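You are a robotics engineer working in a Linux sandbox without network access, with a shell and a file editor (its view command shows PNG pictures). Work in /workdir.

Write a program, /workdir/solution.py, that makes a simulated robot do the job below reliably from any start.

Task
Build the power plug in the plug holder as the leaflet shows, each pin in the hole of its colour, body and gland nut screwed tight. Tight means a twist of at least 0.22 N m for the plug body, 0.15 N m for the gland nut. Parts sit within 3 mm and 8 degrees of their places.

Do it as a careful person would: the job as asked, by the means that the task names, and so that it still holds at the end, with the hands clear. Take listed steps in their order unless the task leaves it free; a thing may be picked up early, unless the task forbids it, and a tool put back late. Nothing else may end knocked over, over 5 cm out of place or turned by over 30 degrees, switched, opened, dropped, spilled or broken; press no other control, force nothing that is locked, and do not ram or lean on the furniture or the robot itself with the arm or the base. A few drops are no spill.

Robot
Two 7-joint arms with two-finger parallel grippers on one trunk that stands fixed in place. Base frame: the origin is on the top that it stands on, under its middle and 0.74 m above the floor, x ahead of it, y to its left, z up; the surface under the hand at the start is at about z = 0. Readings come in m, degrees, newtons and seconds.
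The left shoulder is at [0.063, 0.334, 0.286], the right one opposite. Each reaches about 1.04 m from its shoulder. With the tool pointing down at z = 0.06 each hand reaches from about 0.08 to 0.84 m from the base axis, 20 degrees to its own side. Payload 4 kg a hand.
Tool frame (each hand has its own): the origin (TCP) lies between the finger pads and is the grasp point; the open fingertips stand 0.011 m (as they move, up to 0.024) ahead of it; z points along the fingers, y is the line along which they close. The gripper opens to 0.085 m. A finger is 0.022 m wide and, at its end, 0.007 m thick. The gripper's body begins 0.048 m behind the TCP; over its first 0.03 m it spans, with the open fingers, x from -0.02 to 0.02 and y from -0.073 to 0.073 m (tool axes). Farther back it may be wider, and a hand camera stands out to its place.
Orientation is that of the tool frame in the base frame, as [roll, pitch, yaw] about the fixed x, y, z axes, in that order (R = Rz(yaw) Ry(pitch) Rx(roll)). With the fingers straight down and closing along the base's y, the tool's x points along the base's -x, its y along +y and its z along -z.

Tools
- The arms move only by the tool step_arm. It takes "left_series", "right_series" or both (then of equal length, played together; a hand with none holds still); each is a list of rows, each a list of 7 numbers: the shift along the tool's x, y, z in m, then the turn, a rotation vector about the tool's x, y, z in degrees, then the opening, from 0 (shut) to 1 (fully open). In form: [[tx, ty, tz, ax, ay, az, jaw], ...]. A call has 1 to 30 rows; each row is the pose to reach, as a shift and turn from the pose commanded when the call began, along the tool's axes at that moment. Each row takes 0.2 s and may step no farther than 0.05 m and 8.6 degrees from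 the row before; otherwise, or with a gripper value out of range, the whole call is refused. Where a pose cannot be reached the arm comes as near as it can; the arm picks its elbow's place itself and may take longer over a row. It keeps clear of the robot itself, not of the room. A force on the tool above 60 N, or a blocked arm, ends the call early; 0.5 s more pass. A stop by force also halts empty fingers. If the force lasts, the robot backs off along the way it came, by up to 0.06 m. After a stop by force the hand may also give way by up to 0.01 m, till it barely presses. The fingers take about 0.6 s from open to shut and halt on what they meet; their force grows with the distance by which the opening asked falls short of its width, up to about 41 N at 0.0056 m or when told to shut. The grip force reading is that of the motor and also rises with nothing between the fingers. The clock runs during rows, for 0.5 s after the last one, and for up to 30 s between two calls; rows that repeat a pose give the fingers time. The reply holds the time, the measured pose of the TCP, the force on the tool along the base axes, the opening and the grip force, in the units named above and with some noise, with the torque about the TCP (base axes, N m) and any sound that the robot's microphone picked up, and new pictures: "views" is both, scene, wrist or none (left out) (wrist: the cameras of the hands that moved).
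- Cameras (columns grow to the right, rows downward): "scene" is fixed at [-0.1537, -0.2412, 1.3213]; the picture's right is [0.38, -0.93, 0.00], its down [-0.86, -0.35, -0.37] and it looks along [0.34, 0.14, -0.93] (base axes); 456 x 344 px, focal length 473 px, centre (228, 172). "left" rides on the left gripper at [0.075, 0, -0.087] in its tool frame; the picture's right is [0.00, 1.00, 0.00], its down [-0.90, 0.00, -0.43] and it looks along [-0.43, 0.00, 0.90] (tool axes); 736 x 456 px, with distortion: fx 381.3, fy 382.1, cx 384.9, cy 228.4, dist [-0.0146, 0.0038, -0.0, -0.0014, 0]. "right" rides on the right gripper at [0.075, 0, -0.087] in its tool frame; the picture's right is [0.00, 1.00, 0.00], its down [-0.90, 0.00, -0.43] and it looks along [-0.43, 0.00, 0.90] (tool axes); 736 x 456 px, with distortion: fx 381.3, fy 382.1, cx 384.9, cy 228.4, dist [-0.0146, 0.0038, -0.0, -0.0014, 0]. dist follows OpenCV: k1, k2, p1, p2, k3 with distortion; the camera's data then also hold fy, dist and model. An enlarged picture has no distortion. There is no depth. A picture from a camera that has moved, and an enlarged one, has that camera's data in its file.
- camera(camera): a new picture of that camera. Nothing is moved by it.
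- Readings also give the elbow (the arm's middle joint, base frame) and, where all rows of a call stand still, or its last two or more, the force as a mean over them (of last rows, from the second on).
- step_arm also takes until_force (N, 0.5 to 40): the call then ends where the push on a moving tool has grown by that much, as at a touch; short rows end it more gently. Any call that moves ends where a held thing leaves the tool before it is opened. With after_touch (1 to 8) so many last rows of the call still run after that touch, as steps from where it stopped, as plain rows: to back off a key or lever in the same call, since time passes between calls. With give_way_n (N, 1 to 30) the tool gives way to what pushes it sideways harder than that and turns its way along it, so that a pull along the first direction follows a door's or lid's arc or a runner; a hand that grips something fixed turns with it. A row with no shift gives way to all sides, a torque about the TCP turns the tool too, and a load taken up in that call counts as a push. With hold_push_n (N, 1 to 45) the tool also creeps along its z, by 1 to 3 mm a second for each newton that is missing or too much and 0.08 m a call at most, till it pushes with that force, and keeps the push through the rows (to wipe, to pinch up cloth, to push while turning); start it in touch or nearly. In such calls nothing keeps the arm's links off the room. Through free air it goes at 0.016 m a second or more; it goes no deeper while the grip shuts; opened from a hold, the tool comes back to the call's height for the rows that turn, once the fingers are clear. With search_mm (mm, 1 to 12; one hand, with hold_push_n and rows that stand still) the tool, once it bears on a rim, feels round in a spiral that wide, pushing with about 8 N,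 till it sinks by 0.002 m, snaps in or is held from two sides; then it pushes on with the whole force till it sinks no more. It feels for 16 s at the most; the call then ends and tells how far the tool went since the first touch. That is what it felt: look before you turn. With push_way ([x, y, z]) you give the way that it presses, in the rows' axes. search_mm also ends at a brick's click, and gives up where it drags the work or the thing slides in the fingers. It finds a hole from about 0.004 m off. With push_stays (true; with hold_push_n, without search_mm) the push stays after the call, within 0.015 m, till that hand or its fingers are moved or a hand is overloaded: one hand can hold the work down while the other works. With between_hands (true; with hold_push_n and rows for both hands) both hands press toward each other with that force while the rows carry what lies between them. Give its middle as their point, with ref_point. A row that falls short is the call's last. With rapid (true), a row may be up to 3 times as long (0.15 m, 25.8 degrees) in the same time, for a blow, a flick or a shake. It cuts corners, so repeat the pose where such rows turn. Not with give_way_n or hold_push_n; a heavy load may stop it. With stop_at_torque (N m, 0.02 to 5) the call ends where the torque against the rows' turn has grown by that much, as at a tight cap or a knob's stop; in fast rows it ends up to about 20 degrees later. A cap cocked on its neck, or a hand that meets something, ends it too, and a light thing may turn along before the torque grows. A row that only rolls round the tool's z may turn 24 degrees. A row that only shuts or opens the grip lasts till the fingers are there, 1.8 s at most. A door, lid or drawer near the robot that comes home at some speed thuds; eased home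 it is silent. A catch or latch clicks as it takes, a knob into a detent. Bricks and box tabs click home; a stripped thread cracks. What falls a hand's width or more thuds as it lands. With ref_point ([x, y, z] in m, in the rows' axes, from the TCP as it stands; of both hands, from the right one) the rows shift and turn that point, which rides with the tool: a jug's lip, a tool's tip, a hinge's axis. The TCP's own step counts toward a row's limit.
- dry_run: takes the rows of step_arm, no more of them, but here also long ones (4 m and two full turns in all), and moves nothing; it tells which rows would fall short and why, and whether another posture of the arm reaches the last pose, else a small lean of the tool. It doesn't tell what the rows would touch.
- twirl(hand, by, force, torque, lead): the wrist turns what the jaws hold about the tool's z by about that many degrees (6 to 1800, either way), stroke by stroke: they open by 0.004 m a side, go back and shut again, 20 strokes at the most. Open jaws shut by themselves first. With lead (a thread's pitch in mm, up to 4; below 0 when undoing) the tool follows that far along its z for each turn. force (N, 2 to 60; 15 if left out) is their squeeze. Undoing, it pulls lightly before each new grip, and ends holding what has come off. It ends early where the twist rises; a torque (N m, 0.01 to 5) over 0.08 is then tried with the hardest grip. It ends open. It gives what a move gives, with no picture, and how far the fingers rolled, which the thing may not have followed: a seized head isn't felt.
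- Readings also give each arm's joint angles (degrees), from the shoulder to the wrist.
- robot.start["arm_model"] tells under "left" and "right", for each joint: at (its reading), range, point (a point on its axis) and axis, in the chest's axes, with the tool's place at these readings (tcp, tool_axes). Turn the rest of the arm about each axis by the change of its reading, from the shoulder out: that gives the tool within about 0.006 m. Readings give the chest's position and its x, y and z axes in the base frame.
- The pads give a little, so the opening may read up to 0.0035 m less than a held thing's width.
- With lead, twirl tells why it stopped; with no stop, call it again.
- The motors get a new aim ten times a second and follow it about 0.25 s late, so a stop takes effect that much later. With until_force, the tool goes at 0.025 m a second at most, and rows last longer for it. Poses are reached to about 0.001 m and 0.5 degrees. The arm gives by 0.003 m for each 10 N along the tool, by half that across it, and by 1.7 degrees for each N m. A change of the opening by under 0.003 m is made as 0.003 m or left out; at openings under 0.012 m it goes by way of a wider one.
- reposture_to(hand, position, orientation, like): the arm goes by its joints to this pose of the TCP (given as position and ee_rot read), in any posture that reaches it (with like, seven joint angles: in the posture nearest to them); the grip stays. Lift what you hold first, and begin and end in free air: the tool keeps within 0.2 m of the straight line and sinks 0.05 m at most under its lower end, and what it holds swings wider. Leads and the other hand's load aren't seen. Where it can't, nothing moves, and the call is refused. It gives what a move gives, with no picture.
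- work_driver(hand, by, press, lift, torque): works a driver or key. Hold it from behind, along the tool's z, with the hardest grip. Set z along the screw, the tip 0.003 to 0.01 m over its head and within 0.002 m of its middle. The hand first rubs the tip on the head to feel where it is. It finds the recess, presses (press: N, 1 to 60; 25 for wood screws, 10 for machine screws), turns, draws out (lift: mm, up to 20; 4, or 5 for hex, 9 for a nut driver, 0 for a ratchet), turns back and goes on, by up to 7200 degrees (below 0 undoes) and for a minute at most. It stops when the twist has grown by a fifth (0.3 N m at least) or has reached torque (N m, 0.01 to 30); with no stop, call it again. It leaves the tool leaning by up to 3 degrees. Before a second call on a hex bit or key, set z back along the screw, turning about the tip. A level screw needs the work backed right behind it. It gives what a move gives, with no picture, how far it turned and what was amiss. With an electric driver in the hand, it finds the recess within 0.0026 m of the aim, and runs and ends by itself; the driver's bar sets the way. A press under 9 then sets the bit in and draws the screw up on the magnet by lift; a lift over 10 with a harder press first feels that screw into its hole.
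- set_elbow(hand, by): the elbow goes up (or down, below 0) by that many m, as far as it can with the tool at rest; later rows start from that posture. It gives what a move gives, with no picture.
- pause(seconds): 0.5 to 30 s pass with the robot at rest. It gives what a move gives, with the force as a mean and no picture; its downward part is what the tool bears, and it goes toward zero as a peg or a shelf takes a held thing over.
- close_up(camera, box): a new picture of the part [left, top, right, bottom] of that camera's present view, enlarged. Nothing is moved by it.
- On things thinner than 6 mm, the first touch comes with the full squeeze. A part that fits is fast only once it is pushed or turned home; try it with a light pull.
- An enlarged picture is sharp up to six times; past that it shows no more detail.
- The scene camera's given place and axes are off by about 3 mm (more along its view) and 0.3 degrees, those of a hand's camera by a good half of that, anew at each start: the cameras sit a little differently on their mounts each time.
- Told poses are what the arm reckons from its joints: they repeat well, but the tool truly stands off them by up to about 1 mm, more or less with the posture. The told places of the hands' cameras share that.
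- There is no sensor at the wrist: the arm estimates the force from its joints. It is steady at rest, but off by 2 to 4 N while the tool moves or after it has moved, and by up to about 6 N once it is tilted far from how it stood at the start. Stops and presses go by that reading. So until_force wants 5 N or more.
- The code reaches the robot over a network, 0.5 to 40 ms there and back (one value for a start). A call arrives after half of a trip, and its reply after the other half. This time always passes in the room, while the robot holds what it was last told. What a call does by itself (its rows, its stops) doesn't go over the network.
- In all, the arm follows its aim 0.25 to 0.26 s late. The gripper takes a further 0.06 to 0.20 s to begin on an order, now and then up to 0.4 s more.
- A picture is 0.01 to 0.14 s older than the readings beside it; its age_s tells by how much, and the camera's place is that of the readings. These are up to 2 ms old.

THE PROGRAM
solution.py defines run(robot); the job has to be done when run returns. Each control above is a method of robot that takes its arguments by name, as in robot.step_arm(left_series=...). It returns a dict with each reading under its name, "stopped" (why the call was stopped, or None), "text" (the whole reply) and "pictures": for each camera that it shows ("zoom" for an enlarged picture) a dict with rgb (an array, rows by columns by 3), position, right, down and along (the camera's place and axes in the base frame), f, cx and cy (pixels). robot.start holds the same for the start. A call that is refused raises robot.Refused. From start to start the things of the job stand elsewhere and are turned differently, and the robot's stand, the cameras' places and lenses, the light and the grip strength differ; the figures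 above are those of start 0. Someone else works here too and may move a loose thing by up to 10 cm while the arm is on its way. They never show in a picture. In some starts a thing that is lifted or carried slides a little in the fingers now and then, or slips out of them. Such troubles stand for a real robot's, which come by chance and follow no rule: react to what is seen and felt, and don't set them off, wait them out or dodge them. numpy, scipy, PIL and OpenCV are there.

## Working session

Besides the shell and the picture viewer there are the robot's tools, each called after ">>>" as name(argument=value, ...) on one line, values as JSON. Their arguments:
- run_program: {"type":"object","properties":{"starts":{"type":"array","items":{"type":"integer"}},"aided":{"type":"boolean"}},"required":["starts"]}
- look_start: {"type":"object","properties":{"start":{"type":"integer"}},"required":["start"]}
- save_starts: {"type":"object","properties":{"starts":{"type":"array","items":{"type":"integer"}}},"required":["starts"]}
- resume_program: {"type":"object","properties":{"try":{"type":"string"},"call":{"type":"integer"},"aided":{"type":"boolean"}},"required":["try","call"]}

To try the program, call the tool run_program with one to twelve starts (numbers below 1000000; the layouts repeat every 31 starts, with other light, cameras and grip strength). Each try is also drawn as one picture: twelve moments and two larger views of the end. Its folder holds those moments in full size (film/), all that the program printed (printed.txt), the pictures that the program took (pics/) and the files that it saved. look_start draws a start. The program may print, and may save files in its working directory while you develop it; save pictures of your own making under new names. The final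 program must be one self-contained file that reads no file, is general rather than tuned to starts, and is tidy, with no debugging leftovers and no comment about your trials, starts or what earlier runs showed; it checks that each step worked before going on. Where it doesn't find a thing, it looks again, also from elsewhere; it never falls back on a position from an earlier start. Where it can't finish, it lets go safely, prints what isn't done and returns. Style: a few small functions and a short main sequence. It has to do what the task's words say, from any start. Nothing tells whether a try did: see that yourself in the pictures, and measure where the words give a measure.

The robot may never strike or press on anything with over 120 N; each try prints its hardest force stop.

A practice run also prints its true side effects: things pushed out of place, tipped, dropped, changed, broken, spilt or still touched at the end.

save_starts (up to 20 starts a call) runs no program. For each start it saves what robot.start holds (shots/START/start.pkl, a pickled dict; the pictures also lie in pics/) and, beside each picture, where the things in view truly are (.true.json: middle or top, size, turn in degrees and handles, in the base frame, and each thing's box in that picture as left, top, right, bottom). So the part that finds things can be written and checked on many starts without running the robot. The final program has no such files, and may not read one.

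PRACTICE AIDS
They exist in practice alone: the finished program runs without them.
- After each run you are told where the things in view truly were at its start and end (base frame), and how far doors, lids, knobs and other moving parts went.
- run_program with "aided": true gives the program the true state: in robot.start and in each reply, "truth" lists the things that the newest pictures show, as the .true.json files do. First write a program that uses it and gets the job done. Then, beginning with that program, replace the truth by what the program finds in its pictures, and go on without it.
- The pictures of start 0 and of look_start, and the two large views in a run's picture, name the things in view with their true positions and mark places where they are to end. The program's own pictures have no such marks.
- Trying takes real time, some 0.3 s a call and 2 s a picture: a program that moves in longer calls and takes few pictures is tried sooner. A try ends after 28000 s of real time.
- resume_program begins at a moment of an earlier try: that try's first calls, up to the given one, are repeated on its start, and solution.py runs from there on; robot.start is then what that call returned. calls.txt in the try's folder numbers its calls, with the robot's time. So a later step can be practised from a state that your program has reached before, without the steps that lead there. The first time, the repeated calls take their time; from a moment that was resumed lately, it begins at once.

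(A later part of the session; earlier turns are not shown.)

```bash
cd /workdir && cat src/3_vision.py dev/x_lib.py dev/x_data.py dev/x_main.py dev/xb.sh
```

```text
# ---------------------------------------------------------------- measuring by edges

class View:
    """A picture together with its camera."""

    def __init__(self, picture, mount=np.eye(4)):
        self.lens = np.array([[picture["f"], 0, picture["cx"]], [0, picture.get("fy", picture["f"]), picture["cy"]], [0, 0, 1.0]])
        self.lens[:2, 2] -= 0.5
        self.rgb = np.ascontiguousarray(picture["rgb"])
        if "dist" in picture:
            self.rgb = cv2.undistort(self.rgb, self.lens, np.array(picture["dist"], float))
        axes = Rotation.from_matrix(np.array([picture["right"], picture["down"], picture["along"]]).T).as_matrix()
        self.pose = frame(picture["position"], axes) @ mount
        self.eye = self.pose[:3, 3]
        tone = cv2.GaussianBlur(np.sqrt(self.rgb.astype(np.float32) / 255 + 0.01), (0, 0), 0.8)
        self.slopes = [cv2.Sobel(tone, cv2.CV_32F, i, 1 - i, scale=1 / 8) for i in (1, 0)]

    def pixels(self, points):
        seen = (np.asarray(points) - self.eye) @ self.pose[:3, :3] @ self.lens.T
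        return seen[..., :2] / np.maximum(seen[..., 2:], 1e-6)

    def at_height(self, pixels, z):
        rays = np.insert(np.asarray(pixels, float), 2, 1, axis=-1) @ inv(self.lens).T @ self.pose[:3, :3].T
        return self.eye + rays * ((z - self.eye[2]) / rays[..., 2:])

    def shows(self, pixels, border=2):
        return ((pixels >= border) & (pixels < np.array(self.rgb.shape[1::-1]) - border)).all(-1)

    def contrast(self, pixels, normals):
        """How sharply the colour changes along the normals, and not across them."""
        du, dv = (sample(slope, pixels) for slope in self.slopes)
        along = np.linalg.norm(du * normals[..., :1] + dv * normals[..., 1:], axis=-1)
        across = np.linalg.norm(dv * normals[..., :1] - du * normals[..., 1:], axis=-1)
        return np.maximum(along - across, 0)


def sample(image, pixels):
    grid = pixels.reshape(-1, pixels.shape[-2], 2).astype(np.float32)
    return cv2.remap(image, grid, None, cv2.INTER_LINEAR).reshape(pixels.shape[:-1] + image.shape[2:])


def visible_edges(view, pieces, hiding=()):
    """The edges of the (shape, pose) pieces that neither they nor the hiding ones cover."""
    edges = np.concatenate([carry(pose, shape.edges(carry(inv(pose), view.eye))) for shape, pose in pieces])
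    edges = edges[view.shows(view.pixels(edges[:, 0]))]
    rays = view.eye - edges[:, 0]
    steps = np.r_[0.0004:0.004:0.0006, 0.004:0.13:0.0016][:, None, None]
    probes = edges[:, 0] + steps * rays / np.linalg.norm(rays, axis=1, keepdims=True)
    free = np.ones(len(edges), bool)
    for shape, pose in [*pieces, *hiding]:
        free &= ~shape.holds(carry(inv(pose), probes)).any(0)
    return edges[free]


def traces(view, edges):
    """Where the edges lie in the picture, and their normals there."""
    ends = view.pixels(edges)
    normals = (ends[:, 1] - ends[:, 0])[:, ::-1] * [1, -1]
    return ends.mean(1), normals / (np.linalg.norm(normals, axis=1, keepdims=True) + 1e-9)


def sway(view, points, pivot):
    """How the points move in the picture with each of the six motions about the pivot."""
    return np.stack([view.pixels(carry(nudge(six, pivot), points)) - view.pixels(points) for six in 1e-5 * np.eye(6)], -1) / 1e-5


def best_shift(view, edges, pivot, spread):
    """The motion, within the spread, whose shift in the picture lays the edges on most contrast."""
    if not hasattr(view, "maps"):
        du, dv = (cv2.resize(slope, None, fx=0.5, fy=0.5, interpolation=cv2.INTER_AREA) for slope in view.slopes)
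        power = [np.linalg.norm(du * np.cos(a) + dv * np.sin(a), axis=2) for a in np.arange(12) * np.pi / 12]
        clear = [np.maximum(power[i] - power[i - 6], 0) for i in range(12)]
        view.maps = np.stack([cv2.GaussianBlur(c / (c + 0.015), (0, 0), 1.0) for c in clear])
    pixels, normals = traces(view, edges)
    gain = sway(view, edges[:, 0], pivot).mean(0) * spread
    cover = gain @ gain.T + np.eye(2)
    wide, high = np.minimum(1.5 * np.sqrt(np.diag(cover)), 100).astype(int)
    maps = np.pad(view.maps, ((0, 0), (high, high + 1), (wide, wide + 1)))
    kinds = np.round(np.arctan2(normals[:, 1], normals[:, 0]) * 12 / np.pi).astype(int) % 12
    votes = sum(maps[k, v:v + 2 * high + 1, u:u + 2 * wide + 1] for k, (u, v) in zip(kinds, np.round((pixels - 0.5) / 2).astype(int)))
    shifts = 2.0 * np.stack(np.meshgrid(np.arange(-wide, wide + 1), np.arange(-high, high + 1)), -1)
    votes = votes * (1 - 0.02 * np.sum(shifts @ inv(cover) * shifts, -1))
    best = np.unravel_index(votes.argmax(), votes.shape)
    return spread * (gain.T @ np.linalg.solve(cover, shifts[best])), votes[best] / len(edges)


def fit(view, pieces, pivot, spread, hiding=(), tries=(np.zeros(6),)):
    """The motion that lays the pieces on the picture's edges, and the share of their edges found there.

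    The spread holds the doubt about the pose, in mm and degrees along the axes of the pivot."""
    spread = np.r_[np.array(spread[:3]) / 1000, np.radians(spread[3:])]
    starts = []
    for six in tries:
        edges = visible_edges(view, [(shape, nudge(six, pivot) @ pose) for shape, pose in pieces], hiding)
        if len(edges) > 20:
            shift, votes = best_shift(view, edges, pivot, spread * [1, 1, 1, 0, 0, 0])
            starts.append((votes, six + shift, six))
    results = [(0.0, np.eye(4))]
    for _, six, prior in sorted(starts, key=lambda start: -start[0])[:3]:
        for width in (6, 4, 2.5, 1.5):
            edges = visible_edges(view, [(shape, nudge(six, pivot) @ pose) for shape, pose in pieces], hiding)
            if len(edges) < 20:
                break
            pixels, normals = traces(view, edges)
            gain = np.einsum("ni,nij->nj", normals, sway(view, edges[:, 0], pivot)) * spread
            offsets = np.linspace(-3 * width, 3 * width, 31)
            contrast = view.contrast(pixels[:, None] + offsets[:, None] * normals[:, None], normals[:, None])
            step = np.zeros(6)
            for _ in range(6):
                near = contrast ** 2 * np.exp(-0.5 * ((offsets - (gain @ step)[:, None]) / width) ** 2) + 1e-12
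                weight = near.max(1) / (near.max(1) + 0.015 ** 2) / width ** 2
                pull = gain.T @ (weight * (near @ offsets) / near.sum(1)) - 4 * (six - prior) / (spread + 1e-12)
                step = np.linalg.solve(gain.T * weight @ gain + 4 * np.eye(6), pull)
            six = six + step * spread
        else:
            peak = contrast[:, 12:19].max(1)
            results.append((np.mean(peak / (peak + 0.01) * (peak >= 0.8 * contrast[:, 5:26].max(1))), nudge(six, pivot)))
    return max(results, key=lambda result: result[0])[::-1]



# ---- experiment library
import pickle, time
np.set_printoptions(suppress=True, linewidth=200, precision=2)
class Chain:
    def __init__(self, model, chest):
        self.at = np.radians(model["at"])
        self.low, self.high = np.radians(model["range"]).T
        self.points = np.array(model["point"]) + chest
        self.axes = np.array(model["axis"]) / np.linalg.norm(model["axis"], axis=1)[:, None]
        self.tool = frame(np.array(model["tcp"]) + chest, Rotation.from_matrix(np.array(model["tool_axes"]).T).as_matrix())

    def forward(self, q):
        q = np.atleast_2d(q)
        rot, shift = np.tile(np.eye(3), (len(q), 1, 1)), np.zeros((len(q), 3))
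        points, axes = [], []
        for i in range(7):
            points.append(rot @ self.points[i] + shift)
            axes.append(rot @ self.axes[i])
            k = np.cross(np.eye(3), self.axes[i])
            a = (q[:, i] - self.at[i])[:, None, None]
            rot = rot @ (np.eye(3) + np.sin(a) * k + (1 - np.cos(a)) * (k @ k))
            shift = points[-1] - rot @ self.points[i]
        tool = np.tile(np.eye(4), (len(q), 1, 1))
        tool[:, :3, :3], tool[:, :3, 3] = rot @ self.tool[:3, :3], rot @ self.tool[:3, 3] + shift
        return np.stack(points, 1), np.stack(axes, 1), tool

    def solve(self, goal, q, rounds=30):
        q = np.array(np.atleast_2d(q), float)
        goal = np.broadcast_to(goal, (len(q), 4, 4))
        for _ in range(rounds):
            points, axes, tool = self.forward(q)
            miss = np.hstack([goal[:, :3, 3] - tool[:, :3, 3], 0.3 * Rotation.from_matrix(goal[:, :3, :3] @ tool[:, :3, :3].transpose(0, 2, 1)).as_rotvec()])
            jac = np.concatenate([np.cross(axes, tool[:, None, :3, 3] - points), 0.3 * axes], 2)
            step = (jac @ np.linalg.solve(jac.transpose(0, 2, 1) @ jac + 1e-4 * np.eye(6), miss[..., None]))[..., 0]
            q = np.clip(q + step / np.maximum(1, np.abs(step).max(1, keepdims=True) / 0.4), self.low + 0.05, self.high - 0.05)
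        return q, np.linalg.norm(miss, axis=1) < 1e-3

def six(p): return np.r_[p[:3,3]*1000, rotvec(p)]
COUNT=[0]
def overlay(name, view, pieces, hiding=()):
    im=view.rgb[:,:,::-1].copy()
    for u in view.pixels(visible_edges(view,pieces,hiding).mean(1)): cv2.circle(im,tuple(np.int32(u*8)),5,(255,255,0),-1,cv2.LINE_AA,3)
    COUNT[0]+=1; cv2.imwrite(f'o{COUNT[0]:02d}_{name}.png',im[::-1,::-1])
CAM=frame((0.075,0,-0.0873),np.array([[0,1,0],[-0.9028,0,-0.43],[-0.43,0,0.9028]]).T)
class H:
    def __init__(s,robot,h):
        s.robot=robot;s.h=h;s.r=robot.start;s.aim=s.pose;s.jaw=1 if s.opening>0.08 else 0
        s.chain=Chain(MODEL[h],np.array(s.r['chest position'])); s.mount=np.eye(4)
    q=property(lambda s: np.radians(s.r[s.h+'_joint angles']))
    pose=property(lambda s: frame(s.r[s.h+'_position'])@turn('xyz',s.r[s.h+'_ee_rot']))
    opening=property(lambda s: s.r[s.h+'_opening'])
    def move(s,goal,step=0.04,hold=0,**kw):
        d=inv(s.aim)@goal; rv=rotvec(d)
        n=int(min(30-hold,max(np.ceil(np.linalg.norm(d[:3,3])/step),np.ceil(np.linalg.norm(rv)/8),1)))
        rows=[list(d[:3,3]*(i+1)/n)+list(rv*(i+1)/n)+[s.jaw] for i in range(n)]
        rows+=rows[-1:]*hold
        s.r=s.robot.step_arm(**{s.h+'_series':rows},views='none',**kw); s.aim=goal.copy()
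        if s.r['stopped']: print('   stopped:',s.r['stopped'][24:70]); s.aim=s.pose
        return s.r
    def grip(s,width):
        s.jaw=float(np.clip(width/0.085,0,1)); s.move(s.aim,hold=1)
    def goto(s,goal,w=0.3):
        rng=np.random.default_rng(0)
        q,ok=s.chain.solve(goal,np.vstack([s.q,rng.uniform(s.chain.low,s.chain.high,(200,7))*0.7]))
        q=q[ok]; el=s.chain.forward(q)[0][:,3,2]
        q=q[(-el*10+np.abs(q-s.q).sum(1)*w).argmin()]
        s.r=s.robot.reposture_to(hand=s.h,position=list(goal[:3,3]),orientation=list(Rotation.from_matrix(goal[:3,:3]).as_euler('xyz',degrees=True)),like=list(np.degrees(q)))
        s.aim=goal.copy()
        if s.r['stopped']: print('   stopped:',s.r['stopped']); print(s.r['text'][:300]); s.aim=s.pose
    def show(s,tag=''):
        print(' ',tag,s.r['time'],'p',s.pose[:3,3]*1000,'err',six(inv(s.aim)@s.pose),'F',s.r[s.h+'_ft_force'],'T',s.r[s.h+'_torque'],'w',s.opening,s.r[s.h+'_finger_force'], s.r.get('sound',''))
    def look(s,points):
        s.r=s.robot.pause(seconds=0.5)
        d=carry(inv(s.pose@CAM),points); u=d[:,:2]/d[:,2:]*381.5+[384.9,228.4]
        box=np.clip(np.r_[u.min(0)-12,u.max(0)+12],0,[736,456,736,456]).astype(int).tolist()
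        z=s.robot.close_up(camera=s.h,box=box)
        return View(z['pictures']['zoom'],s.mount)
    def calibrate(s):
        s.r=s.robot.pause(seconds=0.5); v=View(s.robot.camera(camera=s.h)['pictures'][s.h])
        m,sc=fit(v,[(Bare(Fingers(0.085)),s.pose)],v.pose,[1.2,1.2,2,.12,.12,.12]); s.mount=inv(v.pose)@inv(m)@v.pose
        print('mount',six(s.mount),round(sc,2))
    @property
    def fingers(s): return [(Fingers(s.opening),s.pose)]
def spins(period): return [np.r_[0,0,0,0,0,np.radians(a)] for a in period]
def locate(A,name,shape,pose,turns=(0,)):
    v=A.look(carry(pose,shape.hull)); m,sc=fit(v,[(shape,pose)],pose,[4,4,0.5,0.2,0.2,8],A.fingers,spins(turns))
    print('locate',name,six(inv(pose)@m@pose),round(sc,2)); overlay(name,v,[(shape,m@pose)],A.fingers); return m@pose
def truth(robot,name):
    t=[t for t in TRUTH if name in t['name']][0]
    return frame(t['centre'][:2]+[t['foot_top_z'][0]])@turn('z',t['yaw']-90)
def pick(A,name,shape,pose,yaw,tipz,width,gap=0.02,lean=0,squeeze=0.0,turns=(0,),up=0.12,keyed=False):
    """returns tool pose in the part's frame"""
    G=lambda p: frame(p[:3,3])@lift(tipz)@pointing(yaw,lean)@lift(-Fingers(width).tip)
    A.jaw=1; A.move(A.aim,hold=1)
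    A.goto(lift(up)@G(pose))
    for k in range(3):
        tr=A.robot.camera(camera=A.h)['truth']; tr=tr['things'] if isinstance(tr,dict) else tr
        t=[t for t in tr if name in t['name']][0]; print('truth',t['centre'],t['yaw'],t['tilt'])
        new=frame(t['centre'][:2]+[t['foot_top_z'][0]])@turn('z',t['yaw']-90)
        if keyed: yaw+=wrap(heading(new)-heading(pose))
        moved=np.linalg.norm((new-pose)[:3,3])>0.004; pose=new
        A.move(lift(shape.height-tipz+0.03)@G(pose))
        if k and not moved: break
    pose=locate(A,name,shape,pose,turns)
    A.jaw=min(1,(width+gap)/0.085); A.move(lift(shape.height-tipz+0.005)@G(pose),hold=2)
    A.move(G(pose),step=0.012); A.show('down')
    A.grip(squeeze); A.show('gripped')
    g=inv(pose)@A.pose
    A.move(lift(up)@G(pose),step=0.03); A.show('lifted'); return g
def line_up(A,name,shape,g,stack,holder,seat,hover,keyed=False):
    """hover with the part's bottom `hover` above its seat, measure both"""
    A.move(lift(hover)@holder@seat@g,step=0.02)
    v=A.look(np.vstack([carry(A.pose@inv(g),shape.hull),carry(holder@stack[-1][1],stack[-1][0].hull),carry(holder@lift(.035),RING.hull*1.3)]))
    held=A.pose@inv(g); below=[(s,holder@p) for s,p in stack]
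    m,sc=fit(v,[(shape,held)],A.pose,[1.5,0.5,1.5,0.3,2 if shape is not PIN else 0.1,2 if keyed else 0.01],A.fingers+below); held=m@held
    print('held',name,six(inv(A.pose)@m@A.pose),round(sc,2))
    m2,sc=fit(v,below,holder,[2,2,0.7,0.2,0.2,1],A.fingers+[(shape,held)]); print('stack',six(inv(holder)@m2@holder),round(sc,2)); holder=m2@holder
    overlay(name+'_hover',v,[(shape,held)]+[(s,holder@p) for s,p in stack],A.fingers)
    return inv(held)@A.pose,holder
def check(A,name,shape,stack,holder,seat):
    v=A.look(np.vstack([carry(holder@seat,shape.hull),carry(holder@lift(.035),RING.hull*1.3)]))
    below=[(s,holder@p) for s,p in stack]
    m2,sc=fit(v,below,holder,[2,2,0.7,0.2,0.2,1],A.fingers+[(shape,holder@seat)]); holder=m2@holder; below=[(s,holder@p) for s,p in stack]
    m,sc2=fit(v,[(shape,holder@seat)],holder@seat,[1,1,4,1,1,4],A.fingers+below)
    print('check',name,six(inv(holder@seat)@m@holder@seat),round(sc,2),round(sc2,2))
    overlay(name+'_check',v,below+[(shape,m@holder@seat)],A.fingers)
    return inv(holder)@m@holder@seat

def fetch(A,name,shape,yaw,tipz,width,to,**kw):
    p=truth(None,name)
    for k in range(3):
        g=pick(A,name,shape,p,heading(p)+180 if kw.get('keyed') else yaw,tipz,width,**kw)
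        if A.opening>0.7*width: A.goto(to(g)); A.show('carried')
        if A.opening>0.7*width: return g
        print('LOST',name)
def tell(A,*names):
    print([(t['name'][:9],t['centre'],t['tilt'],t['yaw']) for t in A.robot.camera(camera='scene')['truth']+A.robot.camera(camera=A.h)['truth'] if any(n in t['name'] for n in names)])
def full_stack(): return list(zip([HOLDER,SHELL,CARRIER],[np.eye(4),lift(.01),lift(.054)]))+[(PIN,frame(np.r_[h,21.5]/1000)) for h in HOLES]+[(RETAINER,lift(.086))]
def settle(A,goal,tol=0.00025):
    for k in range(4):
        A.r=A.robot.reposture_to(hand=A.h,position=list(goal[:3,3]),orientation=list(Rotation.from_matrix(goal[:3,:3]).as_euler('xyz',degrees=True)),like=list(np.degrees(A.q))); A.aim=goal
        A.show('settle')
        if np.linalg.norm((A.pose-goal)[:2,3])<tol: break
def ring_trial(robot,depth,jaw,opened,roll=0):
    R=H(robot,'right'); R.mount=RM
    p=frame([0.1061,0.0292,0]); base=R.aim; holder=frame([0.2382,0.1252,0.0009])@turn('z',180); stack=full_stack(); below=[(s,holder@p) for s,p in stack]
    R.move(lift(0.02)@base); R.grip(0.016); wall=frame([0,0.0265,0.0250+0.008-depth-base[2,3]])@base
    R.move(lift(0.015)@wall); R.move(wall,step=0.005); R.grip(jaw); R.show('wall'); g=turn('z',180)@inv(p)@R.pose
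    R.move(lift(0.12)@R.aim); R.goto(lift(0.062)@holder@lift(0.057)@g); held=R.pose@inv(g)
    v=R.look(np.vstack([carry(held,RING.hull),carry(holder@lift(.035),RING.hull*1.3)]))
    m,sc=fit(v,[(RING,held)],R.pose,[1.5,0.5,1.5,0.3,2,.01],R.fingers+below); held=m@held; print('ring',six(inv(R.pose)@held),sc)
    overlay('r',v,below+[(RING,held)],R.fingers)
    x=(inv(R.pose)@held)[0,3]
    goal=frame([0.2373,0.1253,0.1300+abs(roll)*0.0001])@pointing(180,0)@frame([-x,-0.0265,0])
    goal=nudge(np.r_[0,0,0,np.radians(roll),0,0],goal@frame([0,0,0.022]))@goal
    R.move(lift(0.004)@goal); R.move(goal,hold=1); R.show('at')
    R.grip(opened); R.move(lift(0.03)@R.aim);  print([(t['centre'],t['tilt']) for t in robot.camera(camera='right')['truth'] if 'ring' in t['name']])
MODEL={'left': {'at': [39.35, 45.87, 3.68, 35.54, -2.68, 98.49, 142.88], 'range': [[-175.0, 175.0], [-126.0, 126.0], [-175.0, 175.0], [2.0, 145.0], [-175.0, 175.0], [-117.0, 117.0], [-175.0, 175.0]], 'point': [[0.06, 0.33, -0.1283], [0.0634, 0.3342, 0.0], [0.1842, 0.2434, 0.1465], [0.2972, 0.1425, 0.2927], [0.4575, 0.0129, 0.3238], [0.5408, -0.0506, 0.3397], [0.5411, -0.051, 0.1722]], 'axis': [[0.0, 0.0, -1.0], [0.634, 0.7733, 0.0], [0.555, -0.4551, 0.6963], [0.5982, 0.8, 0.046], [0.7876, -0.5976, 0.1503], [0.6045, 0.7966, -0.0001], [0.002, -0.0017, -1.0]], 'slides': [False, False, False, False, False, False, False], 'tcp': [0.5413, -0.0512, 0.0302], 'tool_axes': [[-1.0, 0.0013, -0.002], [0.0013, 1.0, -0.0017], [0.002, -0.0017, -1.0]]}, 'right': {'at': [111.6, -40.46, 76.01, 103.43, 38.99, 88.59, 139.05], 'range': [[-175.0, 175.0], [-126.0, 126.0], [-175.0, 175.0], [2.0, 145.0], [-175.0, 175.0], [-117.0, 117.0], [-175.0, 175.0]], 'point': [[0.06, -0.33, -0.1283], [0.065, -0.328, 0.0], [0.1212, -0.4526, 0.1601],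 [0.1683, -0.5758, 0.3242], [0.3227, -0.4357, 0.3232], [0.4027, -0.3663, 0.3206], [0.4026, -0.3659, 0.1532]], 'axis': [[0.0, 0.0, 1.0], [-0.9298, -0.3681, 0.0], [-0.2389, 0.6034, -0.7608], [-0.4965, 0.5975, 0.6297], [-0.7562, -0.6539, 0.0241], [-0.654, 0.7565, 0.001], [0.0002, -0.0011, 1.0]], 'slides': [False, False, False, False, False, False, False], 'tcp': [0.4025, -0.3658, 0.0111], 'tool_axes': [[-1.0, 0.0018, 0.0002], [0.0018, 1.0, 0.0011], [-0.0002, 0.0011, -1.0]]}}
TRUTH=[{'name': 'plug shell', 'centre': [0.262, 0.005, 0.032], 'size': [0.059, 0.062, 0.064], 'yaw': 169.0, 'tilt': 0, 'foot_top_z': [0.0, 0.064], 'box': [193, 168, 214, 193]}, {'name': 'contact carrier', 'centre': [0.109, 0.142, 0.015], 'size': [0.045, 0.047, 0.03], 'yaw': 171.0, 'tilt': 0, 'foot_top_z': [0.0, 0.03], 'box': [130, 203, 148, 221]}, {'name': 'green contact pin', 'centre': [0.23, -0.248, 0.049], 'size': [0.013, 0.013, 0.085], 'yaw': -90.0, 'tilt': 0, 'foot_top_z': [0.006, 0.091], 'box': [280, 214, 285, 223]}, {'name': 'brown contact pin', 'centre': [0.23, -0.134, 0.048], 'size': [0.013, 0.013, 0.083], 'yaw': -90.0, 'tilt': 0, 'foot_top_z': [0.006, 0.089], 'box': [241, 199, 246, 208]}, {'name': 'black contact pin', 'centre': [0.23, -0.286, 0.048], 'size': [0.013, 0.013, 0.083], 'yaw': -90.0, 'tilt': 0, 'foot_top_z': [0.006, 0.089], 'box': [293, 220, 298, 228]}, {'name': 'grey contact pin', 'centre': [0.23, -0.172, 0.048], 'size': [0.013, 0.013, 0.083], 'yaw': -90.0, 'tilt': 0, 'foot_top_z': [0.006, 0.089], 'box': [254, 204, 259, 213]}, {'name': 'blue contact pin', 'centre': [0.23, -0.21, 0.048], 'size': [0.013, 0.013, 0.083], 'yaw': -90.0, 'tilt': 0, 'foot_top_z': [0.006, 0.089], 'box': [267, 209, 272, 218]}, {'name': 'pin retainer', 'centre': [0.408, 0.107, 0.006], 'size': [0.048, 0.048, 0.012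], 'yaw': -23.0, 'tilt': 0, 'foot_top_z': [0.0, 0.012], 'box': [184, 123, 199, 138]}, {'name': 'sealing ring', 'centre': [0.109, 0.029, 0.004], 'size': [0.059, 0.059, 0.008], 'yaw': 86.0, 'tilt': 0, 'foot_top_z': [0.0, 0.008], 'box': [164, 217, 185, 236]}, {'name': 'clamping cage', 'centre': [0.447, -0.342, 0.012], 'size': [0.028, 0.028, 0.024], 'yaw': -158.0, 'tilt': 0, 'foot_top_z': [0.0, 0.024], 'box': [329, 164, 340, 175]}, {'name': 'cable grommet', 'centre': [0.403, -0.171, 0.013], 'size': [0.027, 0.027, 0.025], 'yaw': -177.0, 'tilt': 0, 'foot_top_z': [0.0, 0.025], 'box': [271, 157, 280, 167]}, {'name': 'plug body', 'centre': [0.317, 0.335, 0.03], 'size': [0.059, 0.059, 0.079], 'yaw': 155.0, 'tilt': 90, 'foot_top_z': [0.0, 0.059], 'box': [97, 111, 127, 139]}, {'name': 'gland nut', 'centre': [0.103, -0.141, 0.017], 'size': [0.045, 0.045, 0.033], 'yaw': -160.0, 'tilt': 0, 'foot_top_z': [0.0, 0.033], 'box': [221, 241, 237, 260]}, {'name': 'leaflet', 'centre': [0.594, 0.055, 0.133], 'size': [0.42, 0.193, 0.265], 'yaw': -94.0, 'tilt': 0, 'foot_top_z': [0.0, 0.265], 'box': [158, 0, 310, 138]}, {'name': 'parts carton', 'centre': [0.605, -0.34, 0.075], 'size': [0.28, 0.2, 0.15], 'yaw': -92.0, 'tilt': 0, 'foot_top_z': [0.0, 0.15], 'box': [296, 60, 418, 171]}]
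HOLD=np.array([[-0.9999984632271602, 0.0013737307968896613, -0.0010892231245454229, 0.24048292157002332], [-0.0013723932494192797, -0.9999983045438895, -0.0012277809721828081, 0.12543918142616525], [-0.0010909079183487437, -0.0012262842428991194, 0.9999986530725274, 0.0005082191207726201], [0.0, 0.0, 0.0, 1.0]])
SEATS=np.array([[[1.0, 0.0, 0.0, 0.0], [0.0, 1.0, 0.0, 0.0], [0.0, 0.0, 1.0, 0.0], [0.0, 0.0, 0.0, 1.0]], [[0.9999769050625068, 0.003504857854407972, 0.005822826893393253, -0.000392898250129689], [-0.0035142604870855446, 0.9999925363969214, 0.0016053422315829384, -0.00029081897952323236], [-0.00581715693779515, -0.0016257680867790367, 0.9999817586152706, 0.010154647089315665], [0.0, 0.0, 0.0, 1.0]], [[0.9999895456649172, 0.002280638333389266, -0.003963237270785442, 0.0007625727460969634], [-0.002292850203187145, 0.9999926297944925, -0.0030794796054049714, 6.223151696292816e-05], [0.0039561848816773056, 0.0030885345208748966, 0.9999874046985266, 0.05462460522265691], [0.0, 0.0, 0.0, 1.0]]])
LM=np.array([[0.9999998662829387, -0.0004243701199885938, 0.00029554036270235763, 0.00031900425700472773], [0.0004242470607069267, 0.9999998233436632, 0.0004163256820207059, 0.002183942163812902], [-0.00029571698667291325, -0.00041620024422059745, 0.9999998696644018, 0.002560550691445368], [0.0, 0.0, 0.0, 1.0]])
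RM=np.array([[0.9999999489859446, -0.0003092062912622666, -8.012226922144457e-05, -0.00021136140855815277], [0.0003092092875263686, 0.9999999514959332, 3.7386457905362314e-05, 0.0004114411292535092], [8.011070520719618e-05, -3.7411230548007454e-05, 0.9999999960913374, 0.0010203039148842241], [0.0, 0.0, 0.0, 1.0]])
def run(robot): ring_trial(robot,0.003,0,0.085)
cd /workdir; cat src/1_geometry.py src/2_shapes.py src/3_vision.py dev/x_data.py dev/x_lib.py dev/x_main.py > solution.py; python3 -c "import solution"
```

View /workdir/dev/leaf.png

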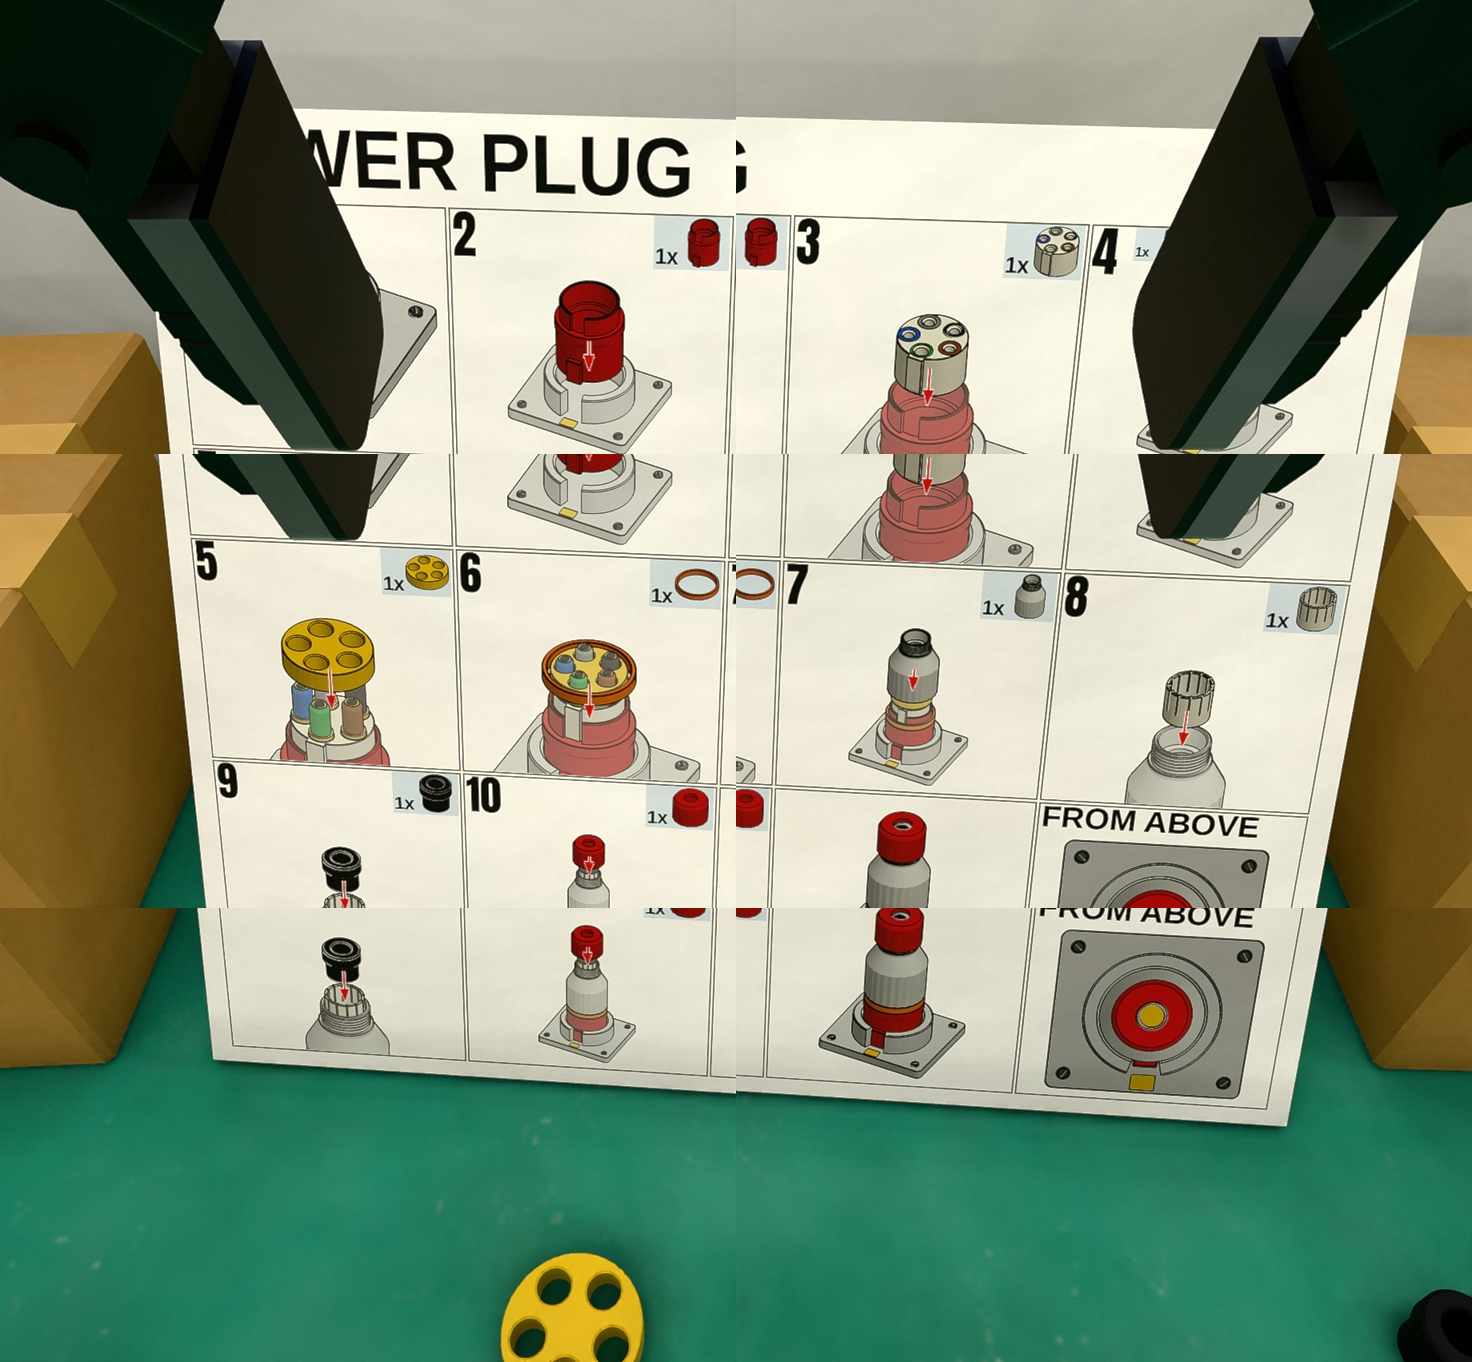

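```bash
cd /workdir && ls runs/024_start0 runs/024_start0/pics | head -40; tail -30 runs/024_start0/calls.txt | cut -c1-200
```

```text
runs/024_start0:
calls.txt
film
film.png
o01_r.png
pics
printed.txt
solution.py

runs/024_start0/pics:
234_zoom.json
234_zoom.png
240_right.json
240_right.png
175 232.6 s pause
176 232.6 s close_up
177 234.1 s step_arm
178 235.4 s step_arm
179 236.4 s pause
180 236.5 s close_up
181 237.5 s step_arm
182 238.5 s pause
183 238.5 s close_up
184 239.5 s step_arm
185 240.6 s pause
186 240.6 s close_up
187 242.3 s step_arm
188 243.3 s pause
189 243.3 s close_up
190 244.2 s step_arm
191 244.9 s step_arm
192 246.5 s step_arm
193 247.2 s step_arm
194 248.3 s step_arm
195 249.7 s step_arm
196 250.8 s step_arm
197 252.7 s reposture_to
198 253.7 s pause
199 253.8 s close_up
200 254.7 s step_arm
201 255.7 s step_arm
202 257.2 s step_arm
203 257.9 s step_arm
204 258.0 s camera
```

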